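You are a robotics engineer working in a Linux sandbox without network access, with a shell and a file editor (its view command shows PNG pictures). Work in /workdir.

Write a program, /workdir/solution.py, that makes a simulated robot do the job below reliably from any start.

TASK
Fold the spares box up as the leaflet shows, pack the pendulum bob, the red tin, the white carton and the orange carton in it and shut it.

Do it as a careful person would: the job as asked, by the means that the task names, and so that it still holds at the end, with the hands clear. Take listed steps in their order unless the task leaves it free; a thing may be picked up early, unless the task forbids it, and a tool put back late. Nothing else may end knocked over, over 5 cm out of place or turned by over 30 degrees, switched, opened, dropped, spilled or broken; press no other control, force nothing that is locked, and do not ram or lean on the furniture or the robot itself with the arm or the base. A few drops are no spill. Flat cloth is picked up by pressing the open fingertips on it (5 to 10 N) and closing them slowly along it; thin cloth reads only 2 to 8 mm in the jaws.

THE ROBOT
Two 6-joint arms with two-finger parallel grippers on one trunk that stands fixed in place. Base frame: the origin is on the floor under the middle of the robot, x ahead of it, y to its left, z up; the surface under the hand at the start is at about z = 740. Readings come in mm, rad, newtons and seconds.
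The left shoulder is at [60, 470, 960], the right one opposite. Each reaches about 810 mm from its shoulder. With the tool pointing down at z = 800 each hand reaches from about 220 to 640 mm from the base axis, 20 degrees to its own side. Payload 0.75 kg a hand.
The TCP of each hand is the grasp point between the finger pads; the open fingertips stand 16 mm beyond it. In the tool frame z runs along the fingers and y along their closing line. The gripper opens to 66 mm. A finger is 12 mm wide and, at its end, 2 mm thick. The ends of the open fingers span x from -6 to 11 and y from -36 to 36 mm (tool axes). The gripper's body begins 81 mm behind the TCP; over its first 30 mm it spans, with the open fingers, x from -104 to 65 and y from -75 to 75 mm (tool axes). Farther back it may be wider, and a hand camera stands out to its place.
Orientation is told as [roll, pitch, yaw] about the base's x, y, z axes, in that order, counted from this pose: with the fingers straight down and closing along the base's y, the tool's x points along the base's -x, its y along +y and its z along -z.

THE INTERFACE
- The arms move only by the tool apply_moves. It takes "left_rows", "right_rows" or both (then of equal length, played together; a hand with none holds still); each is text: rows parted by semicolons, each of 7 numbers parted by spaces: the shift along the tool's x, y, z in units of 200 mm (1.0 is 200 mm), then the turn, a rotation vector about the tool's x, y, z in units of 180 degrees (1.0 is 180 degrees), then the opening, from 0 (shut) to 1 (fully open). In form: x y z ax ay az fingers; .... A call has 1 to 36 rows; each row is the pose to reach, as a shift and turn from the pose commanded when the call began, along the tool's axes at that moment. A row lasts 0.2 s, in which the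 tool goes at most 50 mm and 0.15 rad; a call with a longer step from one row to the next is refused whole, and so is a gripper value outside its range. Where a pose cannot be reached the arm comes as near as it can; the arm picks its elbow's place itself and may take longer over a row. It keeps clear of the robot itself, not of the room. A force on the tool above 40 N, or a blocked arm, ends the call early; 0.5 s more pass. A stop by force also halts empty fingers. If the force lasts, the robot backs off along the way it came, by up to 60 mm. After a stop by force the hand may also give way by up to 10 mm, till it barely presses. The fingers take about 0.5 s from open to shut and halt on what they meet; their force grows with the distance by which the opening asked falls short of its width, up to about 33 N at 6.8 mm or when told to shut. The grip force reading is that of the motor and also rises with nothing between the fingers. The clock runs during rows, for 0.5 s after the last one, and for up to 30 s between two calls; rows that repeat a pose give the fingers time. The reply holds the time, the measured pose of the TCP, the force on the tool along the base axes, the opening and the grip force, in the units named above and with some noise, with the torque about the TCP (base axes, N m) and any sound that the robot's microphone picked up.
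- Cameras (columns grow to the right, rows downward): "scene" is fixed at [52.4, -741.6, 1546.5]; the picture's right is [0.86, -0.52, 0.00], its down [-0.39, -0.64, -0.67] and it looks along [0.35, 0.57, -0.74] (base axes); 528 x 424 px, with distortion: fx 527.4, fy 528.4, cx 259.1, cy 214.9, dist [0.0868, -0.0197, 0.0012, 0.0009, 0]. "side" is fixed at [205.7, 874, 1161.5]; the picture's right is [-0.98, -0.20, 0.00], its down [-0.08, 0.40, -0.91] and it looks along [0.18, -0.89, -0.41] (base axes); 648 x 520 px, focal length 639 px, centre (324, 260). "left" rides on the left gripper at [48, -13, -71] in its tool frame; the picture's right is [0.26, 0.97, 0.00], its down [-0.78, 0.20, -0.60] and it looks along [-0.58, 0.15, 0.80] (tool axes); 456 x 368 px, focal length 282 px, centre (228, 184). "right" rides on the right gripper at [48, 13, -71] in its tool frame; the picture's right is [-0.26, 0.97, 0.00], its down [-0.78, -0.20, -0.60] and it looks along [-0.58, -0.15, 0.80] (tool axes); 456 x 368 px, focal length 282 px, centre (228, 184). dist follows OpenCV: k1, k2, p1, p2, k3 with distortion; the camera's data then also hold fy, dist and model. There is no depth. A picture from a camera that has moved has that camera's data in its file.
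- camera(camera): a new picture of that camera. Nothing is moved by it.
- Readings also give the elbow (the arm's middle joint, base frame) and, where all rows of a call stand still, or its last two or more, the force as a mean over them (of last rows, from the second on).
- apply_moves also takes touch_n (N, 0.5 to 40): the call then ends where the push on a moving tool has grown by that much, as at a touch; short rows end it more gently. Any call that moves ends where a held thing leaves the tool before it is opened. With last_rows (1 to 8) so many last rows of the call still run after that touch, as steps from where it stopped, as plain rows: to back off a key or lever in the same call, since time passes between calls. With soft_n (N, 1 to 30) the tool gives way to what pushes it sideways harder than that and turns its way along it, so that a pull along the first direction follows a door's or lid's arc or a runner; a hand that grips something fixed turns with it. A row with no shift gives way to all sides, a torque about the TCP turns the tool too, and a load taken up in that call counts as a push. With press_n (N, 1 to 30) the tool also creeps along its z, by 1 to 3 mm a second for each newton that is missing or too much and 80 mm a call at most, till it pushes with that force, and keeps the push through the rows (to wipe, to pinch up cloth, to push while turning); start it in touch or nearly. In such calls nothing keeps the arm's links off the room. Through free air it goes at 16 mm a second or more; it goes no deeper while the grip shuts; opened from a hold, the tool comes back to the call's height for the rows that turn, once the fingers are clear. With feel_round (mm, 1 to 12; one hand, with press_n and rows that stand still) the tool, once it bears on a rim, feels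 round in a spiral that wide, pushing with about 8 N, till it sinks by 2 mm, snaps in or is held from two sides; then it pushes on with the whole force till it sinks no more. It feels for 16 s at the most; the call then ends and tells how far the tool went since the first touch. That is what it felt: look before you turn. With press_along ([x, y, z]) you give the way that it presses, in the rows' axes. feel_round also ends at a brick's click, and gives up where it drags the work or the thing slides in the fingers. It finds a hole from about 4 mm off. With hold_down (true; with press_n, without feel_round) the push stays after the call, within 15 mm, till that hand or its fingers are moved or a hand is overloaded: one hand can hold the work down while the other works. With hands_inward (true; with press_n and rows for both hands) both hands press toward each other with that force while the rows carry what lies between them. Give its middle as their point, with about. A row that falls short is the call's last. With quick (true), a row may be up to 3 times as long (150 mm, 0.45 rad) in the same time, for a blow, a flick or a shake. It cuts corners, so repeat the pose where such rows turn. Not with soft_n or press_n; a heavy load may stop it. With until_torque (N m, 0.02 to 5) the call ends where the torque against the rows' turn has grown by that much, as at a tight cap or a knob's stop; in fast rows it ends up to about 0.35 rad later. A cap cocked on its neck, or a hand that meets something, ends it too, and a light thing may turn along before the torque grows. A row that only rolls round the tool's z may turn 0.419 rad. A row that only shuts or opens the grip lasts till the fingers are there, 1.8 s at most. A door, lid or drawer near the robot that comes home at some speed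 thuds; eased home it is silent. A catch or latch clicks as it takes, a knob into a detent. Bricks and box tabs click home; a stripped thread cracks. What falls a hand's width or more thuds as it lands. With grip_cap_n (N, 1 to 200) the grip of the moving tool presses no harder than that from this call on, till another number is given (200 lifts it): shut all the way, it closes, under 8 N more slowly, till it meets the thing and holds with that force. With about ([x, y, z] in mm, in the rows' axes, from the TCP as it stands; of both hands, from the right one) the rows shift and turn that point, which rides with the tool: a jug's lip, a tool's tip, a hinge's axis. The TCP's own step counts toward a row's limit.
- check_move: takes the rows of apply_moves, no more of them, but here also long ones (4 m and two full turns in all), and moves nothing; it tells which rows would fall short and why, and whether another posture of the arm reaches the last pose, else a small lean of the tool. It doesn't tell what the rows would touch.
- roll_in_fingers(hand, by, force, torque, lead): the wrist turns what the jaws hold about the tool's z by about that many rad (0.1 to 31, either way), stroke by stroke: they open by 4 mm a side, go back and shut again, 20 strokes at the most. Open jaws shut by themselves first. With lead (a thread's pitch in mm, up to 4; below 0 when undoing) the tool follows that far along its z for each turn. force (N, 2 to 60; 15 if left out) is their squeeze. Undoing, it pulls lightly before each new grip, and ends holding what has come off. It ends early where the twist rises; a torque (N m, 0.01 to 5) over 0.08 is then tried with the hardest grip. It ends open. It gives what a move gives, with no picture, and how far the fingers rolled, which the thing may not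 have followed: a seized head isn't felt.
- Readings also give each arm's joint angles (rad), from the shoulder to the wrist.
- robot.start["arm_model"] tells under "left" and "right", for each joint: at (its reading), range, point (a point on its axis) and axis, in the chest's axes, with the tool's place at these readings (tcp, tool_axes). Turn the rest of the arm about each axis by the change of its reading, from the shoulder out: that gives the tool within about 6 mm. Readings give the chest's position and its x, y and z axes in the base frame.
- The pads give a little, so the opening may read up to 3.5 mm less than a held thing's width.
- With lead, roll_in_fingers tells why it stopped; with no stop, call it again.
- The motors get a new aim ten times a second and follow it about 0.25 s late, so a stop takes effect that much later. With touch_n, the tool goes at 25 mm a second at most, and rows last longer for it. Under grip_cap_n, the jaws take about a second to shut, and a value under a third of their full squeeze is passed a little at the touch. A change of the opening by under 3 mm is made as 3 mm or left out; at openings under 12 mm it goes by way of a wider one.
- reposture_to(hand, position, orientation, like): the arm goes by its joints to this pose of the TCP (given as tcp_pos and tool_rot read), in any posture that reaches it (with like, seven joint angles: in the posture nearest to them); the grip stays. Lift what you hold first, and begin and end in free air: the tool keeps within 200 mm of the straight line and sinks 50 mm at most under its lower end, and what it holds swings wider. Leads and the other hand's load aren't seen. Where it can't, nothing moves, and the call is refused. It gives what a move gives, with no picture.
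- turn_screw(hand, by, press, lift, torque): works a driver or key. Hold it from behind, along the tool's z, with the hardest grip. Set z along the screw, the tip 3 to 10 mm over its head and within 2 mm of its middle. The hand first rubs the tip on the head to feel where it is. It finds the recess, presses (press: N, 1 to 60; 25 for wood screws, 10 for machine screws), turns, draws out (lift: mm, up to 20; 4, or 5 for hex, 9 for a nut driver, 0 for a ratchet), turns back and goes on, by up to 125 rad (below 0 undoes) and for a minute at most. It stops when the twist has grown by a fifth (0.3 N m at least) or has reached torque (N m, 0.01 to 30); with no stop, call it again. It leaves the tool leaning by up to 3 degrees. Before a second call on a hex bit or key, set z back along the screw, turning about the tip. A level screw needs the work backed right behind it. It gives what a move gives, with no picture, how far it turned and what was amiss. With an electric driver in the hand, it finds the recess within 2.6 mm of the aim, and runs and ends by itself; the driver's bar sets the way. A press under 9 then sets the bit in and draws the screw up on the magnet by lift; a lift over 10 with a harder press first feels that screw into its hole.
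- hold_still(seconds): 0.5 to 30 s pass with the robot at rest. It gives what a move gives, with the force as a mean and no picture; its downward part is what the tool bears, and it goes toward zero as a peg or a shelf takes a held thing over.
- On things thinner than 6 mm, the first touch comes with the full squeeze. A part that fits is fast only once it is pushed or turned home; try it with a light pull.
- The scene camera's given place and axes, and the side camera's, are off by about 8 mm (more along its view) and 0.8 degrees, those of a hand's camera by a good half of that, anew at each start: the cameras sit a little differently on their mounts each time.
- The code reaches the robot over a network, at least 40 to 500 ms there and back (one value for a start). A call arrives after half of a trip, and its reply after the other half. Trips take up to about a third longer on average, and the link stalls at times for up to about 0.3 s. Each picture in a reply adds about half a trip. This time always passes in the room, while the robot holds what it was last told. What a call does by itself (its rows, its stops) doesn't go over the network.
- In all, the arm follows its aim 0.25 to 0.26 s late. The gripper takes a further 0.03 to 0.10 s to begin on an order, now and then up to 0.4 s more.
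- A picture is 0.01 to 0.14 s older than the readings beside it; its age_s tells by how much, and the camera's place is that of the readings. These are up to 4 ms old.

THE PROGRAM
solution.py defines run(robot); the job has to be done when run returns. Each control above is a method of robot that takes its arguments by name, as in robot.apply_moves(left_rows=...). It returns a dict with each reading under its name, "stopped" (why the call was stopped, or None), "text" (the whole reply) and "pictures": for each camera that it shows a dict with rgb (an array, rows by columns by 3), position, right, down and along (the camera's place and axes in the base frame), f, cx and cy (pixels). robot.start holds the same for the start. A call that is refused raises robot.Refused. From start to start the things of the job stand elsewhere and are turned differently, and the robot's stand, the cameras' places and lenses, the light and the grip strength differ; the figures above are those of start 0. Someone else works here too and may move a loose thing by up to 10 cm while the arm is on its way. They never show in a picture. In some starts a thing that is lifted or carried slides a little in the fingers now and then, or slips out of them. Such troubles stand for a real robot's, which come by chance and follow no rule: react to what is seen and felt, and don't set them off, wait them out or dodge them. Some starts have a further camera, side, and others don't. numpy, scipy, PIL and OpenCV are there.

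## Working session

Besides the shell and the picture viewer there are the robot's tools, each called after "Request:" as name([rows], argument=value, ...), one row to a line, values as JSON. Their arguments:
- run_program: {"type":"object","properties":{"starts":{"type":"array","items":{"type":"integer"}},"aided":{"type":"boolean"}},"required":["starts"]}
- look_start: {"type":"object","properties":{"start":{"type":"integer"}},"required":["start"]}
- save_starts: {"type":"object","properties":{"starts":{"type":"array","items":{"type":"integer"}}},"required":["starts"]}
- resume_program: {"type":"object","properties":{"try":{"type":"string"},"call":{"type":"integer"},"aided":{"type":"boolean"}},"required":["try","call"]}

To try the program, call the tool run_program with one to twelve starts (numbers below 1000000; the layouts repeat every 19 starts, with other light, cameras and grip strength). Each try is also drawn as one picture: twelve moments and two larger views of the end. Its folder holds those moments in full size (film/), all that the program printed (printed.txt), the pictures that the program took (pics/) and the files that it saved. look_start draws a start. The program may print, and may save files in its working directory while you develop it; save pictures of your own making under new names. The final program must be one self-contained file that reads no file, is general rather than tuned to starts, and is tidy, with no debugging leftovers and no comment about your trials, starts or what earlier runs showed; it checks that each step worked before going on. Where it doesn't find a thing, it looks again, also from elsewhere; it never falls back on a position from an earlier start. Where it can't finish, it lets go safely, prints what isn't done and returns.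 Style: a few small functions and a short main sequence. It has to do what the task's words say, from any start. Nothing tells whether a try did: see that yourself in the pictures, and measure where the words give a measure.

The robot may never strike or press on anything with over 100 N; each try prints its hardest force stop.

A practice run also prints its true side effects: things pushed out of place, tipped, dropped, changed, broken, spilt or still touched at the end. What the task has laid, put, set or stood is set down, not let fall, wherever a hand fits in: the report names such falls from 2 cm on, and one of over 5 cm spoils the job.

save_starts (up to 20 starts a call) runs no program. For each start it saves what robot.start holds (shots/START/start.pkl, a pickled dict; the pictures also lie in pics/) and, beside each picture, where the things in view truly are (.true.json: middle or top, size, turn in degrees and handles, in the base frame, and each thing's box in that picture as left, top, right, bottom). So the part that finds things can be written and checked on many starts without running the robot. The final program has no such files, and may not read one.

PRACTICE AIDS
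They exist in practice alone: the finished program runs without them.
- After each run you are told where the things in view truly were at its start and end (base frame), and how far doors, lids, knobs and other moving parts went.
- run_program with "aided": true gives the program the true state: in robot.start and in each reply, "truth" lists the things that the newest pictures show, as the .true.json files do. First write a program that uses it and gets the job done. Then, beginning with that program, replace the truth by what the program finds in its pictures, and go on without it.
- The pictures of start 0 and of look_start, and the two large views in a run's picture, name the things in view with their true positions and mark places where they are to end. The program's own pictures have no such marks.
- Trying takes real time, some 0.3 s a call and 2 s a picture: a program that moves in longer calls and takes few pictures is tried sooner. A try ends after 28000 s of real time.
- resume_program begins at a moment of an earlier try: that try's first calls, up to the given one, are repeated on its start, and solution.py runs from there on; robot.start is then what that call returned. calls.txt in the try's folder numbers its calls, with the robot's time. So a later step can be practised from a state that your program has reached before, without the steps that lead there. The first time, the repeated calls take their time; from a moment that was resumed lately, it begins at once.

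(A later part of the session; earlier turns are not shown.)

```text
truly, at the start (base frame, mm): spares box middle [470.0, -302.0, 741.0], turned 166.0 degrees; pendulum bob middle [610.0, -37.0, 749.0], turned 49.0 degrees; spares box inside top [470.0, -304.0, 743.0], turned 166.0 degrees; red tin middle [394.0, -54.0, 749.0], turned -34.0 degrees; white carton middle [310.0, 267.0, 749.0], turned 104.0 degrees; orange carton middle [503.0, 56.0, 750.0], turned 85.0 degrees; spares box right front ear middle [389.0, -167.0, 741.0], turned to -0.0 degrees (shut 90.0, open 0.0); spares box right side middle [362.0, -276.0, 741.0], turned to 0.0 degrees (shut 90.0, open 0.0); spares box front wall middle [496.0, -194.0, 741.0], turned to -0.0 degrees (shut 90.0, open 0.0); spares box wall top middle [503.0, -167.0, 741.0], turned to -0.0 degrees (shut 90.0, open 0.0); spares box inner wall middle [509.0, -140.0, 741.0], turned to 0.0 degrees (shut 90.0, open 0.0); spares box right back ear middle [336.0, -384.0, 741.0], turned to 0.0 degrees (shut 90.0, open 0.0); spares box back wall middle [444.0, -410.0, 741.0], turned to -0.0 degrees (shut 90.0, open 0.0); pendulum spider middle [502.0, 230.0, 765.0], turned -92.0 degrees; spares box left front ear middle [605.0, -219.0, 741.0], turned to -0.0 degrees (shut 90.0, open 0.0); spares box left side middle [578.0, -328.0, 741.0], turned to 0.0 degrees (shut 90.0, open 0.0)
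truly, at the end (base frame, mm): spares box middle [377.0, -73.0, 741.0], turned 178.0 degrees; pendulum bob middle [438.0, 409.0, 749.0], turned 101.0 degrees; spares box inside top [377.0, -75.0, 743.0], turned 178.0 degrees; red tin middle [397.0, 290.0, 749.0], turned -6.0 degrees; white carton middle [310.0, 267.0, 749.0], turned 104.0 degrees; orange carton middle [340.0, 392.0, 750.0], turned 111.0 degrees; yellow carton middle [360.0, -735.0, 750.0], turned -10.0 degrees; spares box lid flap middle [367.0, -392.0, 742.0], turned to 0.6 degrees (shut 90.0, open 0.0); pendulum spider middle [502.0, 230.0, 765.0], turned -92.0 degrees; hour two tile middle [560.0, 470.0, 745.0], turned -95.0 degrees; green carton middle [500.0, -740.0, 749.0], turned 7.0 degrees; spares box right lid wing middle [269.0, -290.0, 742.0], turned to 0.0 degrees (shut 90.0, open 0.0); spares box lid middle [371.0, -290.0, 741.0], turned to -0.0 degrees (shut 90.0, open 0.0); spares box inner wall middle [381.0, 53.0, 782.0], turned to 51.1 degrees (shut 90.0, open 0.0); spares box wall top middle [381.0, 62.0, 758.0], turned to 50.4 degrees (shut 90.0, open 0.0); spares box left lid wing middle [471.0, -296.0, 742.0], turned to 0.0 degrees (shut 90.0, open 0.0)
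truly, parts that move: spares box right front ear turns from 90 (shut) to 0 (open) degrees: -0 at the start, -10.9 to 152.5 on the way, 78 at the end; spares box right side turns from 90 (shut) to 0 (open) degrees: 0 at the start, 0 to 139.8 on the way, 83.6 at the end; spares box front wall turns from 90 (shut) to 0 (open) degrees: -0 at the start, -0.9 to 91.2 on the way, 15.4 at the end; spares box wall top turns from 90 (shut) to 0 (open) degrees: -0 at the start, -0.3 to 106.9 on the way, 50.4 at the end; spares box inner wall turns from 90 (shut) to 0 (open) degrees: 0 at the start, 0 to 109.7 on the way, 51.1 at the end; spares box right back ear turns from 90 (shut) to 0 (open) degrees: 0 at the start, -10.9 to 152.5 on the way, 78 at the end; spares box back wall turns from 90 (shut) to 0 (open) degrees: -0 at the start, -0.8 to 0.3 on the way, -0.2 at the end; spares box left front ear turns from 90 (shut) to 0 (open) degrees: -0 at the start, -13.4 to 159.3 on the way, 84.3 at the end
Stopped, as the front wall could not be gripped. Not done: fold front, raise lid, fold tabs, pack, shut

start 200: the program ran to its end; ended at 2504 s after 954 calls; force stops 0; side effects: none; picture: runs/100_start200/film.png
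truly, at the start (base frame, mm): spares box middle [401.0, -394.0, 741.0], turned 145.0 degrees; pendulum bob middle [571.0, -166.0, 749.0], turned 122.0 degrees; spares box inside top [400.0, -395.0, 743.0], turned 145.0 degrees; red tin middle [492.0, -25.0, 749.0], turned 122.0 degrees; white carton middle [353.0, 233.0, 749.0], turned 93.0 degrees; orange carton middle [323.0, 72.0, 750.0], turned -86.0 degrees; spares box front wall middle [466.0, -303.0, 741.0], turned to -0.0 degrees (shut 90.0, open 0.0); spares box right side middle [311.0, -330.0, 741.0], turned to 0.0 degrees (shut 90.0, open 0.0); spares box right front ear middle [376.0, -238.0, 741.0], turned to -0.0 degrees (shut 90.0, open 0.0); spares box wall top middle [482.0, -280.0, 741.0], turned to -0.0 degrees (shut 90.0, open 0.0); spares box inner wall middle [498.0, -258.0, 741.0], turned to -0.0 degrees (shut 90.0, open 0.0); spares box left side middle [492.0, -458.0, 741.0], turned to 0.0 degrees (shut 90.0, open 0.0); spares box left front ear middle [557.0, -366.0, 741.0], turned to -0.0 degrees (shut 90.0, open 0.0); spares box back wall middle [337.0, -485.0, 741.0], turned to -0.0 degrees (shut 90.0, open 0.0); spares box right back ear middle [247.0, -420.0, 741.0], turned to 0.0 degrees (shut 90.0, open 0.0); spares box left back ear middle [428.0, -548.0, 741.0], turned to 0.0 degrees (shut 90.0, open 0.0)
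truly, at the end (base frame, mm): spares box middle [361.0, 47.0, 741.0], turned -179.0 degrees; pendulum bob middle [327.0, 81.0, 752.0], turned -176.0 degrees; spares box inside top [361.0, 46.0, 743.0], turned -179.0 degrees; red tin middle [395.0, 88.0, 752.0], turned 155.0 degrees; white carton middle [403.0, 13.0, 752.0], turned 92.0 degrees; orange carton middle [330.0, 2.0, 753.0], turned -88.0 degrees; hour two tile middle [510.0, 420.0, 745.0], turned -95.0 degrees; hour one tile middle [510.0, 505.0, 745.0], turned -71.0 degrees; yellow carton middle [310.0, -785.0, 750.0], turned -10.0 degrees; spares box wall top middle [360.0, 131.0, 791.0], turned to 89.0 degrees (shut 90.0, open 0.0); pendulum spider middle [452.0, 180.0, 765.0], turned -92.0 degrees; spares box front wall middle [360.0, 134.0, 766.0], turned to 89.4 degrees (shut 90.0, open 0.0); spares box right front ear middle [302.0, 129.0, 766.0], turned to 89.6 degrees (shut 90.0, open 0.0); spares box inner wall middle [360.0, 127.0, 766.0], turned to 90.2 degrees (shut 90.0, open 0.0); spares box lid flap middle [360.0, 122.0, 769.0], turned to 86.6 degrees (shut 90.0, open 0.0); spares box left front ear middle [417.0, 132.0, 766.0], turned to 89.6 degrees (shut 90.0, open 0.0)
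truly, parts that move: spares box front wall turns from 90 (shut) to 0 (open) degrees: -0 at the start, -0.5 to 90.7 on the way, 89.4 at the end; spares box right side turns from 90 (shut) to 0 (open) degrees: 0 at the start, 0 to 139.3 on the way, 89.7 at the end; spares box right front ear turns from 90 (shut) to 0 (open) degrees: -0 at the start, -9.8 to 155.4 on the way, 89.6 at the end; spares box wall top turns from 90 (shut) to 0 (open) degrees: -0 at the start, -0.5 to 107.1 on the way, 89 at the end; spares box inner wall turns from 90 (shut) to 0 (open) degrees: -0 at the start, -0 to 108.8 on the way, 90.2 at the end; spares box left side turns from 90 (shut) to 0 (open) degrees: 0 at the start, 0 to 137.5 on the way, 89.7 at the end; spares box left front ear turns from 90 (shut) to 0 (open) degrees: -0 at the start, -6.2 to 160 on the way, 89.6 at the end; spares box back wall turns from 90 (shut) to 0 (open) degrees: -0 at the start, -0.5 to 90.5 on the way, 87.4 at the end
The box is folded, packed and shut.

start 201: the program ran to its end; ended at 2286 s after 901 calls; force stops 0; side effects: none; picture: runs/100_start201/film.png
truly, at the start (base frame, mm): spares box middle [325.0, -242.0, 741.0], turned -178.0 degrees; pendulum bob middle [333.0, 78.0, 749.0], turned 158.0 degrees; spares box inside top [325.0, -244.0, 743.0], turned -178.0 degrees; red tin middle [331.0, 165.0, 749.0], turned -80.0 degrees; white carton middle [322.0, 282.0, 749.0], turned 166.0 degrees; orange carton middle [532.0, -13.0, 750.0], turned 48.0 degrees; spares box front wall middle [322.0, -131.0, 741.0], turned to -0.0 degrees (shut 90.0, open 0.0); spares box left front ear middle [433.0, -126.0, 741.0], turned to -0.0 degrees (shut 90.0,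 open 0.0); spares box left side middle [436.0, -239.0, 741.0], turned to 0.0 degrees (shut 90.0, open 0.0); spares box wall top middle [321.0, -103.0, 741.0], turned to -0.0 degrees (shut 90.0, open 0.0); spares box inner wall middle [320.0, -76.0, 741.0], turned to 0.0 degrees (shut 90.0, open 0.0); spares box right front ear middle [211.0, -133.0, 741.0], turned to -0.0 degrees (shut 90.0, open 0.0); spares box right side middle [214.0, -246.0, 741.0], turned to 0.0 degrees (shut 90.0, open 0.0); spares box back wall middle [329.0, -353.0, 741.0], turned to -0.0 degrees (shut 90.0, open 0.0); spares box left back ear middle [440.0, -349.0, 741.0], turned to 0.0 degrees (shut 90.0, open 0.0); pendulum spider middle [402.0, 330.0, 765.0], turned -92.0 degrees
truly, at the end (base frame, mm): spares box middle [367.0, 36.0, 741.0], turned -179.0 degrees; pendulum bob middle [335.0, 68.0, 752.0], turned 3.0 degrees; spares box inside top [367.0, 34.0, 743.0], turned -179.0 degrees; red tin middle [401.0, 77.0, 752.0], turned -63.0 degrees; white carton middle [413.0, 3.0, 752.0], turned 91.0 degrees; orange carton middle [336.0, -4.0, 753.0], turned 90.0 degrees; pendulum spider middle [402.0, 330.0, 765.0], turned -92.0 degrees; yellow carton middle [260.0, -635.0, 750.0], turned -10.0 degrees; green carton middle [400.0, -640.0, 749.0], turned 7.0 degrees; hour two tile middle [460.0, 570.0, 745.0], turned -95.0 degrees; gilt bezel ring middle [570.0, 395.0, 748.0], turned -90.0 degrees; spares box wall top middle [366.0, 119.0, 791.0], turned to 86.8 degrees (shut 90.0, open 0.0); spares box right front ear middle [309.0, 118.0, 766.0], turned to 89.6 degrees (shut 90.0, open 0.0); spares box front wall middle [366.0, 123.0, 766.0], turned to 89.4 degrees (shut 90.0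, open 0.0); spares box inner wall middle [366.0, 115.0, 767.0], turned to 92.3 degrees (shut 90.0, open 0.0); spares box lid flap middle [366.0, 111.0, 770.0], turned to 87.1 degrees (shut 90.0, open 0.0)
truly, parts that move: spares box front wall turns from 90 (shut) to 0 (open) degrees: -0 at the start, -0.4 to 90.6 on the way, 89.4 at the end; spares box left front ear turns from 90 (shut) to 0 (open) degrees: -0 at the start, -10.6 to 152.7 on the way, 89.6 at the end; spares box left side turns from 90 (shut) to 0 (open) degrees: 0 at the start, 0 to 139.6 on the way, 89.6 at the end; spares box wall top turns from 90 (shut) to 0 (open) degrees: -0 at the start, -0 to 107.7 on the way, 86.8 at the end; spares box inner wall turns from 90 (shut) to 0 (open) degrees: 0 at the start, 0 to 109 on the way, 92.3 at the end; spares box right front ear turns from 90 (shut) to 0 (open) degrees: -0 at the start, -7.1 to 151.7 on the way, 89.6 at the end; spares box right side turns from 90 (shut) to 0 (open) degrees: 0 at the start, 0 to 138 on the way, 89.6 at the end; spares box back wall turns from 90 (shut) to 0 (open) degrees: -0 at the start, -1.1 to 90.5 on the way, 87.4 at the end
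The box is folded, packed and shut.

start 202: the program ran to its end; ended at 2244 s after 848 calls; force stops 0; side effects: none; picture: runs/100_start202/film.png
truly, at the start (base frame, mm): spares box middle [488.0, -257.0, 741.0], turned 170.0 degrees; pendulum bob middle [566.0, 94.0, 749.0], turned -121.0 degrees; spares box inside top [487.0, -259.0, 743.0], turned 170.0 degrees; red tin middle [328.0, 61.0, 749.0], turned 9.0 degrees; white carton middle [455.0, 196.0, 749.0], turned 66.0 degrees; orange carton middle [589.0, -19.0, 750.0], turned 165.0 degrees; spares box right front ear middle [398.0, -127.0, 741.0], turned to -0.0 degrees (shut 90.0, open 0.0); spares box right side middle [378.0, -238.0, 741.0], turned to 0.0 degrees (shut 90.0, open 0.0); spares box front wall middle [507.0, -148.0, 741.0], turned to -0.0 degrees (shut 90.0, open 0.0); spares box wall top middle [512.0, -120.0, 741.0], turned to -0.0 degrees (shut 90.0, open 0.0); spares box right back ear middle [359.0, -347.0, 741.0], turned to 0.0 degrees (shut 90.0, open 0.0); spares box inner wall middle [516.0, -93.0, 741.0], turned to 0.0 degrees (shut 90.0, open 0.0); spares box back wall middle [469.0, -367.0, 741.0], turned to -0.0 degrees (shut 90.0, open 0.0); spares box left front ear middle [616.0, -165.0, 741.0], turned to -0.0 degrees (shut 90.0, open 0.0); spares box left side middle [597.0, -276.0, 741.0], turned to 0.0 degrees (shut 90.0, open 0.0); pendulum spider middle [502.0, 280.0, 765.0], turned -92.0 degrees
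truly, at the end (base frame, mm): spares box middle [356.0, 51.0, 741.0], turned -179.0 degrees; pendulum bob middle [321.0, 86.0, 752.0], turned -179.0 degrees; spares box inside top [356.0, 49.0, 743.0], turned -179.0 degrees; red tin middle [388.0, 95.0, 752.0], turned 36.0 degrees; white carton middle [398.0, 20.0, 752.0], turned 91.0 degrees; orange carton middle [326.0, 2.0, 753.0], turned 91.0 degrees; yellow carton middle [360.0, -685.0, 750.0], turned -10.0 degrees; pendulum spider middle [502.0, 280.0, 765.0], turned -92.0 degrees; spares box wall top middle [354.0, 135.0, 791.0], turned to 83.5 degrees (shut 90.0, open 0.0); spares box front wall middle [354.0, 138.0, 766.0], turned to 89.4 degrees (shut 90.0, open 0.0); spares box right front ear middle [296.0, 133.0, 766.0], turned to 89.6 degrees (shut 90.0, open 0.0); spares box inner wall middle [354.0, 131.0, 767.0], turned to 95.6 degrees (shut 90.0, open 0.0); spares box lid flap middle [354.0, 126.0, 771.0], turned to 87.2 degrees (shut 90.0, open 0.0); green carton middle [500.0, -690.0, 749.0], turned 7.0 degrees; spares box left front ear middle [411.0, 136.0, 766.0], turned to 89.6 degrees (shut 90.0, open 0.0); hour two tile middle [560.0, 520.0, 745.0], turned -95.0 degrees
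truly, parts that move: spares box right front ear turns from 90 (shut) to 0 (open) degrees: -0 at the start, -8.6 to 154.6 on the way, 89.6 at the end; spares box right side turns from 90 (shut) to 0 (open) degrees: 0 at the start, 0 to 138.7 on the way, 89.5 at the end; spares box front wall turns from 90 (shut) to 0 (open) degrees: -0 at the start, -0.7 to 90.6 on the way, 89.4 at the end; spares box wall top turns from 90 (shut) to 0 (open) degrees: -0 at the start, -0.1 to 101.8 on the way, 83.5 at the end; spares box right back ear turns from 90 (shut) to 0 (open) degrees: 0 at the start, -8.6 to 152.8 on the way, 89.4 at the end; spares box inner wall turns from 90 (shut) to 0 (open) degrees: 0 at the start, 0 to 109.2 on the way, 95.6 at the end; spares box back wall turns from 90 (shut) to 0 (open) degrees: -0 at the start, -0.2 to 90.6 on the way, 87.4 at the end; spares box left front ear turns from 90 (shut) to 0 (open) degrees: -0 at the start, -11.6 to 160.8 on the way, 89.6 at the end
The box is folded, packed and shut.

start 207: the program ran to its end; ended at 2152 s after 821 calls; force stops 0; side effects: none; picture: runs/100_start207/film.png
truly, at the start (base frame, mm): spares box middle [430.0, -334.0, 741.0], turned 155.0 degrees; pendulum bob middle [635.0, -130.0, 749.0], turned 53.0 degrees; spares box inside top [429.0, -335.0, 743.0], turned 155.0 degrees; red tin middle [258.0, -2.0, 749.0], turned -86.0 degrees; white carton middle [299.0, 211.0, 749.0], turned 12.0 degrees; orange carton middle [521.0, 52.0, 750.0], turned 124.0 degrees; spares box front wall middle [476.0, -233.0, 741.0], turned to -0.0 degrees (shut 90.0, open 0.0); spares box wall top middle [488.0, -207.0, 741.0], turned to -0.0 degrees (shut 90.0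, open 0.0); spares box left side middle [531.0, -380.0, 741.0], turned to 0.0 degrees (shut 90.0, open 0.0); spares box right side middle [329.0, -288.0, 741.0], turned to 0.0 degrees (shut 90.0, open 0.0); spares box inner wall middle [499.0, -183.0, 741.0], turned to 0.0 degrees (shut 90.0, open 0.0); spares box left front ear middle [577.0, -278.0, 741.0], turned to -0.0 degrees (shut 90.0, open 0.0); spares box right front ear middle [376.0, -185.0, 741.0], turned to -0.0 degrees (shut 90.0, open 0.0); spares box back wall middle [383.0, -435.0, 741.0], turned to -0.0 degrees (shut 90.0, open 0.0); pendulum spider middle [452.0, 180.0, 765.0], turned -92.0 degrees; spares box left back ear middle [484.0, -481.0, 741.0], turned to 0.0 degrees (shut 90.0, open 0.0)
truly, at the end (base frame, mm): spares box middle [359.0, 41.0, 741.0], turned -178.0 degrees; pendulum bob middle [324.0, 76.0, 752.0], turned 1.0 degrees; spares box inside top [359.0, 40.0, 743.0], turned -178.0 degrees; red tin middle [392.0, 84.0, 752.0], turned -61.0 degrees; white carton middle [402.0, 11.0, 752.0], turned -87.0 degrees; orange carton middle [330.0, 0.0, 753.0], turned 92.0 degrees; hour two tile middle [510.0, 420.0, 745.0], turned -95.0 degrees; yellow carton middle [310.0, -785.0, 750.0], turned -10.0 degrees; hour one tile middle [510.0, 505.0, 745.0], turned -71.0 degrees; spares box wall top middle [356.0, 125.0, 791.0], turned to 88.6 degrees (shut 90.0, open 0.0); pendulum spider middle [452.0, 180.0, 765.0], turned -92.0 degrees; spares box front wall middle [355.0, 128.0, 766.0], turned to 89.4 degrees (shut 90.0, open 0.0); spares box right front ear middle [298.0, 122.0, 766.0], turned to 89.6 degrees (shut 90.0, open 0.0); spares box inner wall middle [356.0, 121.0,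 767.0], turned to 90.6 degrees (shut 90.0, open 0.0); green carton middle [450.0, -790.0, 749.0], turned 7.0 degrees; spares box lid flap middle [356.0, 117.0, 764.0], turned to 85.6 degrees (shut 90.0, open 0.0)
truly, parts that move: spares box front wall turns from 90 (shut) to 0 (open) degrees: -0 at the start, -0.2 to 90.6 on the way, 89.4 at the end; spares box wall top turns from 90 (shut) to 0 (open) degrees: -0 at the start, -0 to 106.9 on the way, 88.6 at the end; spares box left side turns from 90 (shut) to 0 (open) degrees: 0 at the start, 0 to 141.5 on the way, 89.6 at the end; spares box right side turns from 90 (shut) to 0 (open) degrees: 0 at the start, 0 to 138.4 on the way, 89.6 at the end; spares box inner wall turns from 90 (shut) to 0 (open) degrees: 0 at the start, 0 to 108 on the way, 90.6 at the end; spares box left front ear turns from 90 (shut) to 0 (open) degrees: -0 at the start, -14.5 to 160.1 on the way, 89.6 at the end; spares box right front ear turns from 90 (shut) to 0 (open) degrees: -0 at the start, -8 to 148.5 on the way, 89.6 at the end; spares box back wall turns from 90 (shut) to 0 (open) degrees: -0 at the start, -0.3 to 90.5 on the way, 88.1 at the end
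The box is folded, packed and shut.

start 208: the program ran to its end; ended at 2248 s after 850 calls; force stops 1, the hardest at 40 N; side effects: none; picture: runs/100_start208/film.png
truly, at the start (base frame, mm): spares box middle [360.0, -235.0, 741.0], turned 157.0 degrees; pendulum bob middle [233.0, 64.0, 749.0], turned 21.0 degrees; spares box inside top [359.0, -237.0, 743.0], turned 157.0 degrees; red tin middle [616.0, 44.0, 749.0], turned -175.0 degrees; white carton middle [247.0, 325.0, 749.0], turned 75.0 degrees; orange carton middle [515.0, 66.0, 750.0], turned -93.0 degrees; spares box front wall middle [404.0, -133.0, 741.0], turned to -0.0 degrees (shut 90.0, open 0.0); spares box wall top middle [415.0, -108.0, 741.0], turned to -0.0 degrees (shut 90.0, open 0.0); spares box inner wall middle [426.0, -82.0, 741.0], turned to 0.0 degrees (shut 90.0, open 0.0); spares box right front ear middle [302.0, -88.0, 741.0], turned to -0.0 degrees (shut 90.0, open 0.0); spares box right side middle [258.0, -191.0, 741.0], turned to 0.0 degrees (shut 90.0, open 0.0); spares box left front ear middle [506.0, -176.0, 741.0], turned to -0.0 degrees (shut 90.0, open 0.0); spares box left side middle [462.0, -279.0, 741.0], turned to 0.0 degrees (shut 90.0, open 0.0); spares box back wall middle [315.0, -338.0, 741.0], turned to -0.0 degrees (shut 90.0, open 0.0); spares box leaflet middle [632.0, -272.0, 873.0], turned -93.0 degrees; spares box right back ear middle [214.0, -293.0, 741.0], turned to 0.0 degrees (shut 90.0, open 0.0)
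truly, at the end (base frame, mm): spares box middle [372.0, 43.0, 741.0], turned -180.0 degrees; pendulum bob middle [343.0, 77.0, 752.0], turned -8.0 degrees; spares box inside top [372.0, 41.0, 743.0], turned -180.0 degrees; red tin middle [407.0, 82.0, 752.0], turned 168.0 degrees; white carton middle [415.0, 12.0, 752.0], turned 91.0 degrees; orange carton middle [340.0, 0.0, 753.0], turned -89.0 degrees; pendulum spider middle [402.0, 330.0, 765.0], turned -92.0 degrees; yellow carton middle [260.0, -635.0, 750.0], turned -10.0 degrees; green carton middle [400.0, -640.0, 749.0], turned 7.0 degrees; hour two tile middle [460.0, 570.0, 745.0], turned -95.0 degrees; gilt bezel ring middle [570.0, 395.0, 748.0], turned -90.0 degrees; spares box wall top middle [372.0, 126.0, 791.0], turned to 86.2 degrees (shut 90.0, open 0.0); spares box right front ear middle [314.0, 126.0, 766.0], turned to 89.6 degrees (shut 90.0, open 0.0); spares box front wall middle [372.0, 130.0, 766.0], turned to 89.4 degrees (shut 90.0, open 0.0); spares box inner wall middle [372.0, 122.0, 767.0], turned to 92.9 degrees (shut 90.0, open 0.0); spares box lid flap middle [372.0, 119.0, 764.0], turned to 88.0 degrees (shut 90.0, open 0.0)
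truly, parts that move: spares box front wall turns from 90 (shut) to 0 (open) degrees: -0 at the start, -0.7 to 90.6 on the way, 89.4 at the end; spares box wall top turns from 90 (shut) to 0 (open) degrees: -0 at the start, -0.4 to 104.7 on the way, 86.2 at the end; spares box inner wall turns from 90 (shut) to 0 (open) degrees: 0 at the start, 0 to 108.5 on the way, 92.9 at the end; spares box right front ear turns from 90 (shut) to 0 (open) degrees: -0 at the start, -7.9 to 150.9 on the way, 89.6 at the end; spares box right side turns from 90 (shut) to 0 (open) degrees: 0 at the start, 0 to 138.4 on the way, 89.6 at the end; spares box left front ear turns from 90 (shut) to 0 (open) degrees: -0 at the start, -11.7 to 154.2 on the way, 89.6 at the end; spares box left side turns from 90 (shut) to 0 (open) degrees: 0 at the start, 0 to 140.2 on the way, 89.6 at the end; spares box back wall turns from 90 (shut) to 0 (open) degrees: -0 at the start, -0.2 to 90.5 on the way, 90.1 at the end
The box is folded, packed and shut.
```

```bash
cd /workdir; cp solution.py old/solution_100.py; ls runs/100_start199 | head; ls runs/100_start199/pics | tail -30 | xargs; tail -75 runs/100_start199/calls.txt | cut -c1-150
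```

```text
calls.txt
film
film.png
pics
printed.txt
solution.py
481_left.json 481_left.png 489_right.json 489_right.png 491_right.json 491_right.png 494_left.json 494_left.png 497_left.json 497_left.png 507_left.json 507_left.png 509_left.json 509_left.png 518_right.json 518_right.png 520_right.json 520_right.png 524_left.json 524_left.png 526_left.json 526_left.png 533_left.json 533_left.png 535_left.json 535_left.png 554_left.json 554_left.png 556_left.json 556_left.png
452 1123.6 s apply_moves
453 1127.1 s apply_moves
454 1127.3 s camera
455 1130.8 s apply_moves
456 1131.1 s camera
457 1135.1 s apply_moves
458 1139.9 s apply_moves
459 1143.2 s apply_moves
460 1144.5 s apply_moves
461 1147.2 s apply_moves
462 1151.8 s apply_moves
463 1156.3 s apply_moves
464 1156.5 s camera
465 1160.0 s apply_moves
466 1160.2 s camera
467 1167.4 s apply_moves
468 1169.8 s apply_moves
469 1173.5 s apply_moves
470 1173.7 s camera
471 1177.2 s apply_moves
472 1177.4 s camera
473 1180.6 s apply_moves
474 1182.1 s apply_moves
475 1183.9 s apply_moves
476 1185.6 s apply_moves
477 1187.2 s apply_moves
478 1189.8 s apply_moves
479 1190.0 s camera
480 1193.2 s apply_moves
481 1193.5 s camera
482 1197.2 s apply_moves
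483 1199.8 s apply_moves
484 1205.8 s apply_moves
485 1208.2 s apply_moves
486 1210.0 s apply_moves
487 1211.5 s apply_moves
488 1213.8 s apply_moves
489 1215.3 s apply_moves
490 1216.7 s apply_moves
491 1218.7 s apply_moves
492 1222.6 s apply_moves
493 1224.6 s apply_moves
494 1226.3 s apply_moves
495 1227.9 s apply_moves
496 1230.2 s apply_moves
497 1235.0 s apply_moves
498 1238.7 s apply_moves
499 1238.9 s camera
500 1242.2 s apply_moves
501 1242.5 s camera
502 1246.9 s apply_moves
503 1249.5 s apply_moves
504 1251.0 s apply_moves
505 1255.1 s apply_moves
506 1258.6 s apply_moves
507 1260.3 s apply_moves
508 1263.3 s apply_moves
509 1266.6 s apply_moves
510 1270.5 s apply_moves
511 1272.9 s apply_moves
512 1274.4 s apply_moves
513 1278.4 s apply_moves
514 1281.8 s apply_moves
515 1283.5 s apply_moves
516 1286.5 s apply_moves
517 1289.9 s apply_moves
518 1293.8 s apply_moves
519 1296.4 s apply_moves
520 1297.9 s apply_moves
521 1301.9 s apply_moves
522 1305.4 s apply_moves
523 1308.2 s apply_moves
524 1311.5 s apply_moves
525 1312.8 s apply_moves
526 1314.2 s apply_moves
```

View /workdir/runs/100_start190/film.png

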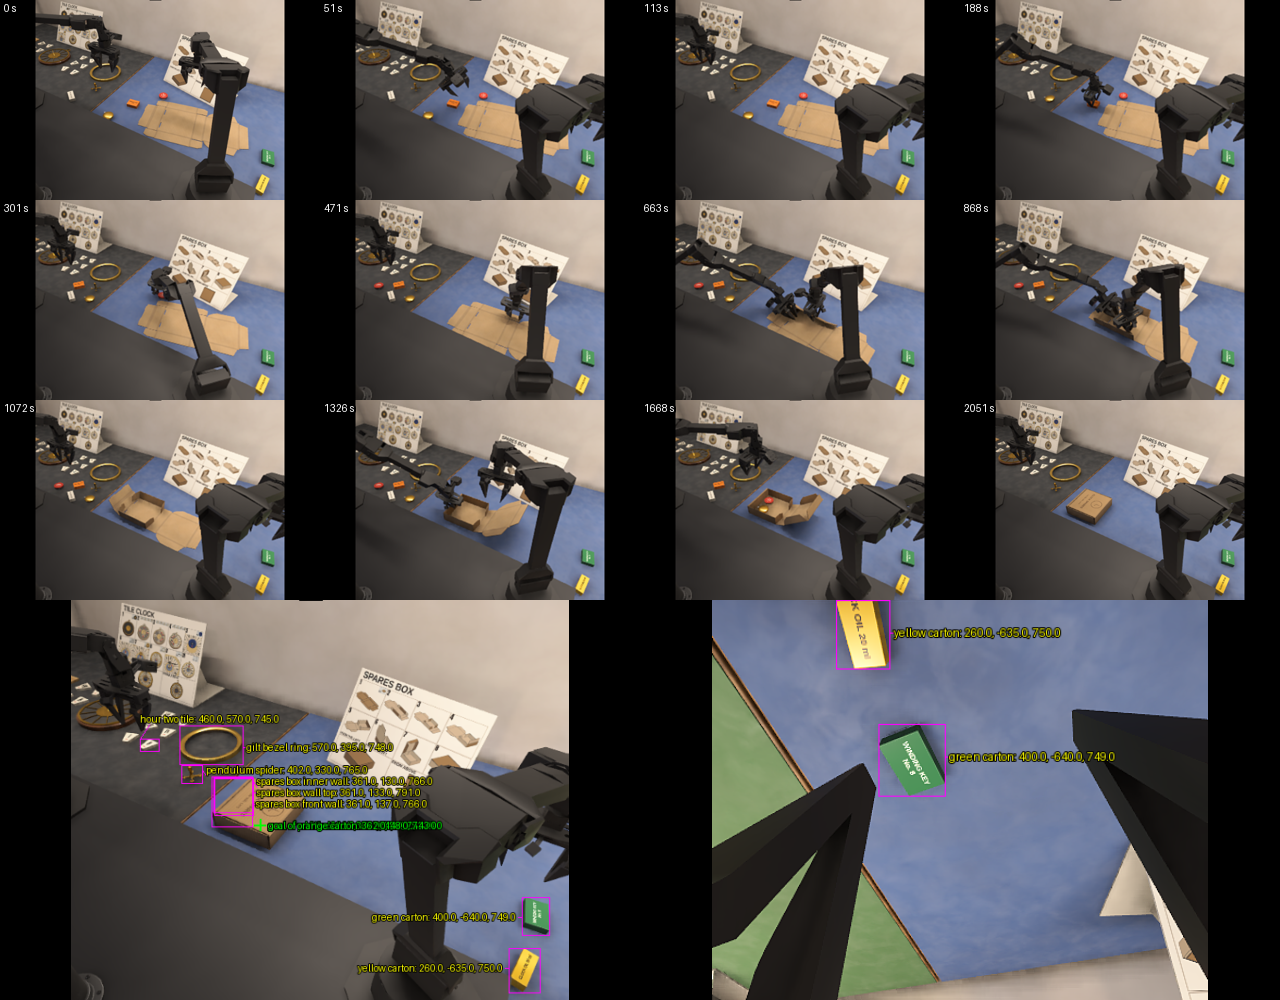

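```bash
cd /workdir && cat mont.py; python3 mont.py v/a.png 4 0.9r $(ls runs/100_start199/pics/*.png | tail -12); ls runs/100_start197/pics/*.png | sed 's/.*\///' | tail -62 | xargs
```

```text
import sys,cv2,numpy as np
def mont(files,out,cols=3,scale=1.0,rot=False):
    ims=[]
    for f in files:
        im=cv2.imread(f)
        if rot and ('left' in f.split('/')[-1] or 'right' in f.split('/')[-1]): im=im[::-1,::-1].copy()
        ims.append((im,f))
    h,w=ims[0][0].shape[:2]; w=int(w*scale); h=int(h*scale)
    out_=[]
    for im,f in ims:
        im=cv2.resize(im,(w,h),interpolation=cv2.INTER_CUBIC if scale>=1 else cv2.INTER_AREA)
        cv2.putText(im,f.split('/')[-1][:-4],(4,14),0,0.5,(0,255,255),1); out_.append(im)
    while len(out_)%cols: out_.append(np.zeros_like(out_[0]))
    cv2.imwrite(out,np.vstack([np.hstack(out_[i:i+cols]) for i in range(0,len(out_),cols)]))
if __name__=='__main__':
    mont(sys.argv[4:],sys.argv[1],int(sys.argv[2]),float(sys.argv[3].rstrip('r')),sys.argv[3].endswith('r'))
448_left.png 450_left.png 458_left.png 460_left.png 468_left.png 470_left.png 477_left.png 479_left.png 491_left.png 493_left.png 501_right.png 503_right.png 507_left.png 509_left.png 519_left.png 521_left.png 530_right.png 532_right.png 536_left.png 538_left.png 545_left.png 547_left.png 555_left.png 557_left.png 578_left.png 581_left.png 586_left.png 588_left.png 595_left.png 597_left.png 604_left.png 606_left.png 627_left.png 629_left.png 637_right.png 639_right.png 644_left.png 646_left.png 653_left.png 655_left.png 662_left.png 664_left.png 685_left.png 687_left.png 692_left.png 694_left.png 701_left.png 703_left.png 710_left.png 712_left.png 731_left.png 733_left.png 741_right.png 743_right.png 747_left.png 750_left.png 757_left.png 759_left.png 766_left.png 768_left.png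 787_left.png 789_left.png
```

View /workdir/v/a.png

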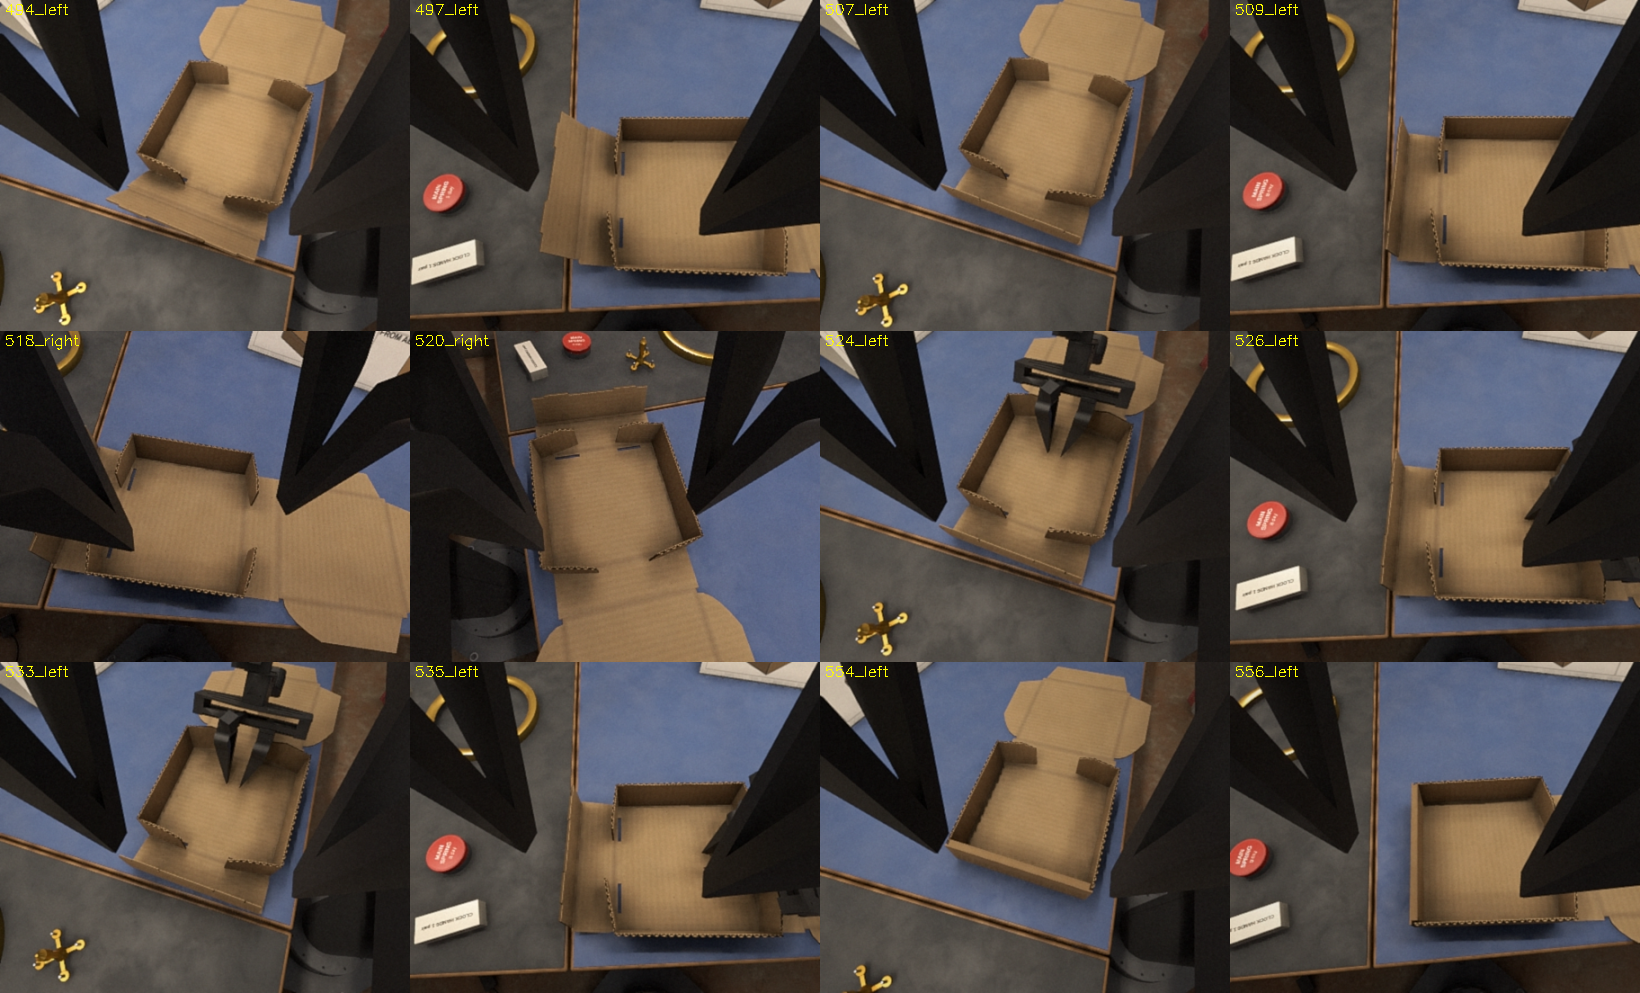

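```bash
cd /workdir && p=runs/100_start197/pics; python3 mont.py v/a.png 4 0.9r $p/{491,493,507,509,519,521}_left.png $p/{530,532}_right.png $p/{555,557,578,581}_left.png;  sed -n 470,495p runs/100_start197/calls.txt | xargs
```

```text
470 1033.7 s camera 471 1037.8 s apply_moves 472 1042.6 s apply_moves 473 1045.6 s apply_moves 474 1046.8 s apply_moves 475 1049.4 s apply_moves 476 1054.0 s apply_moves 477 1058.6 s apply_moves 478 1058.6 s camera 479 1061.7 s apply_moves 480 1061.7 s camera 481 1068.2 s apply_moves 482 1070.4 s apply_moves 483 1074.0 s apply_moves 484 1074.0 s camera 485 1077.3 s apply_moves 486 1077.3 s camera 487 1080.4 s apply_moves 488 1081.7 s apply_moves 489 1083.3 s apply_moves 490 1084.9 s apply_moves 491 1086.2 s apply_moves 492 1088.6 s apply_moves 493 1088.7 s camera 494 1091.7 s apply_moves 495 1091.8 s camera
```

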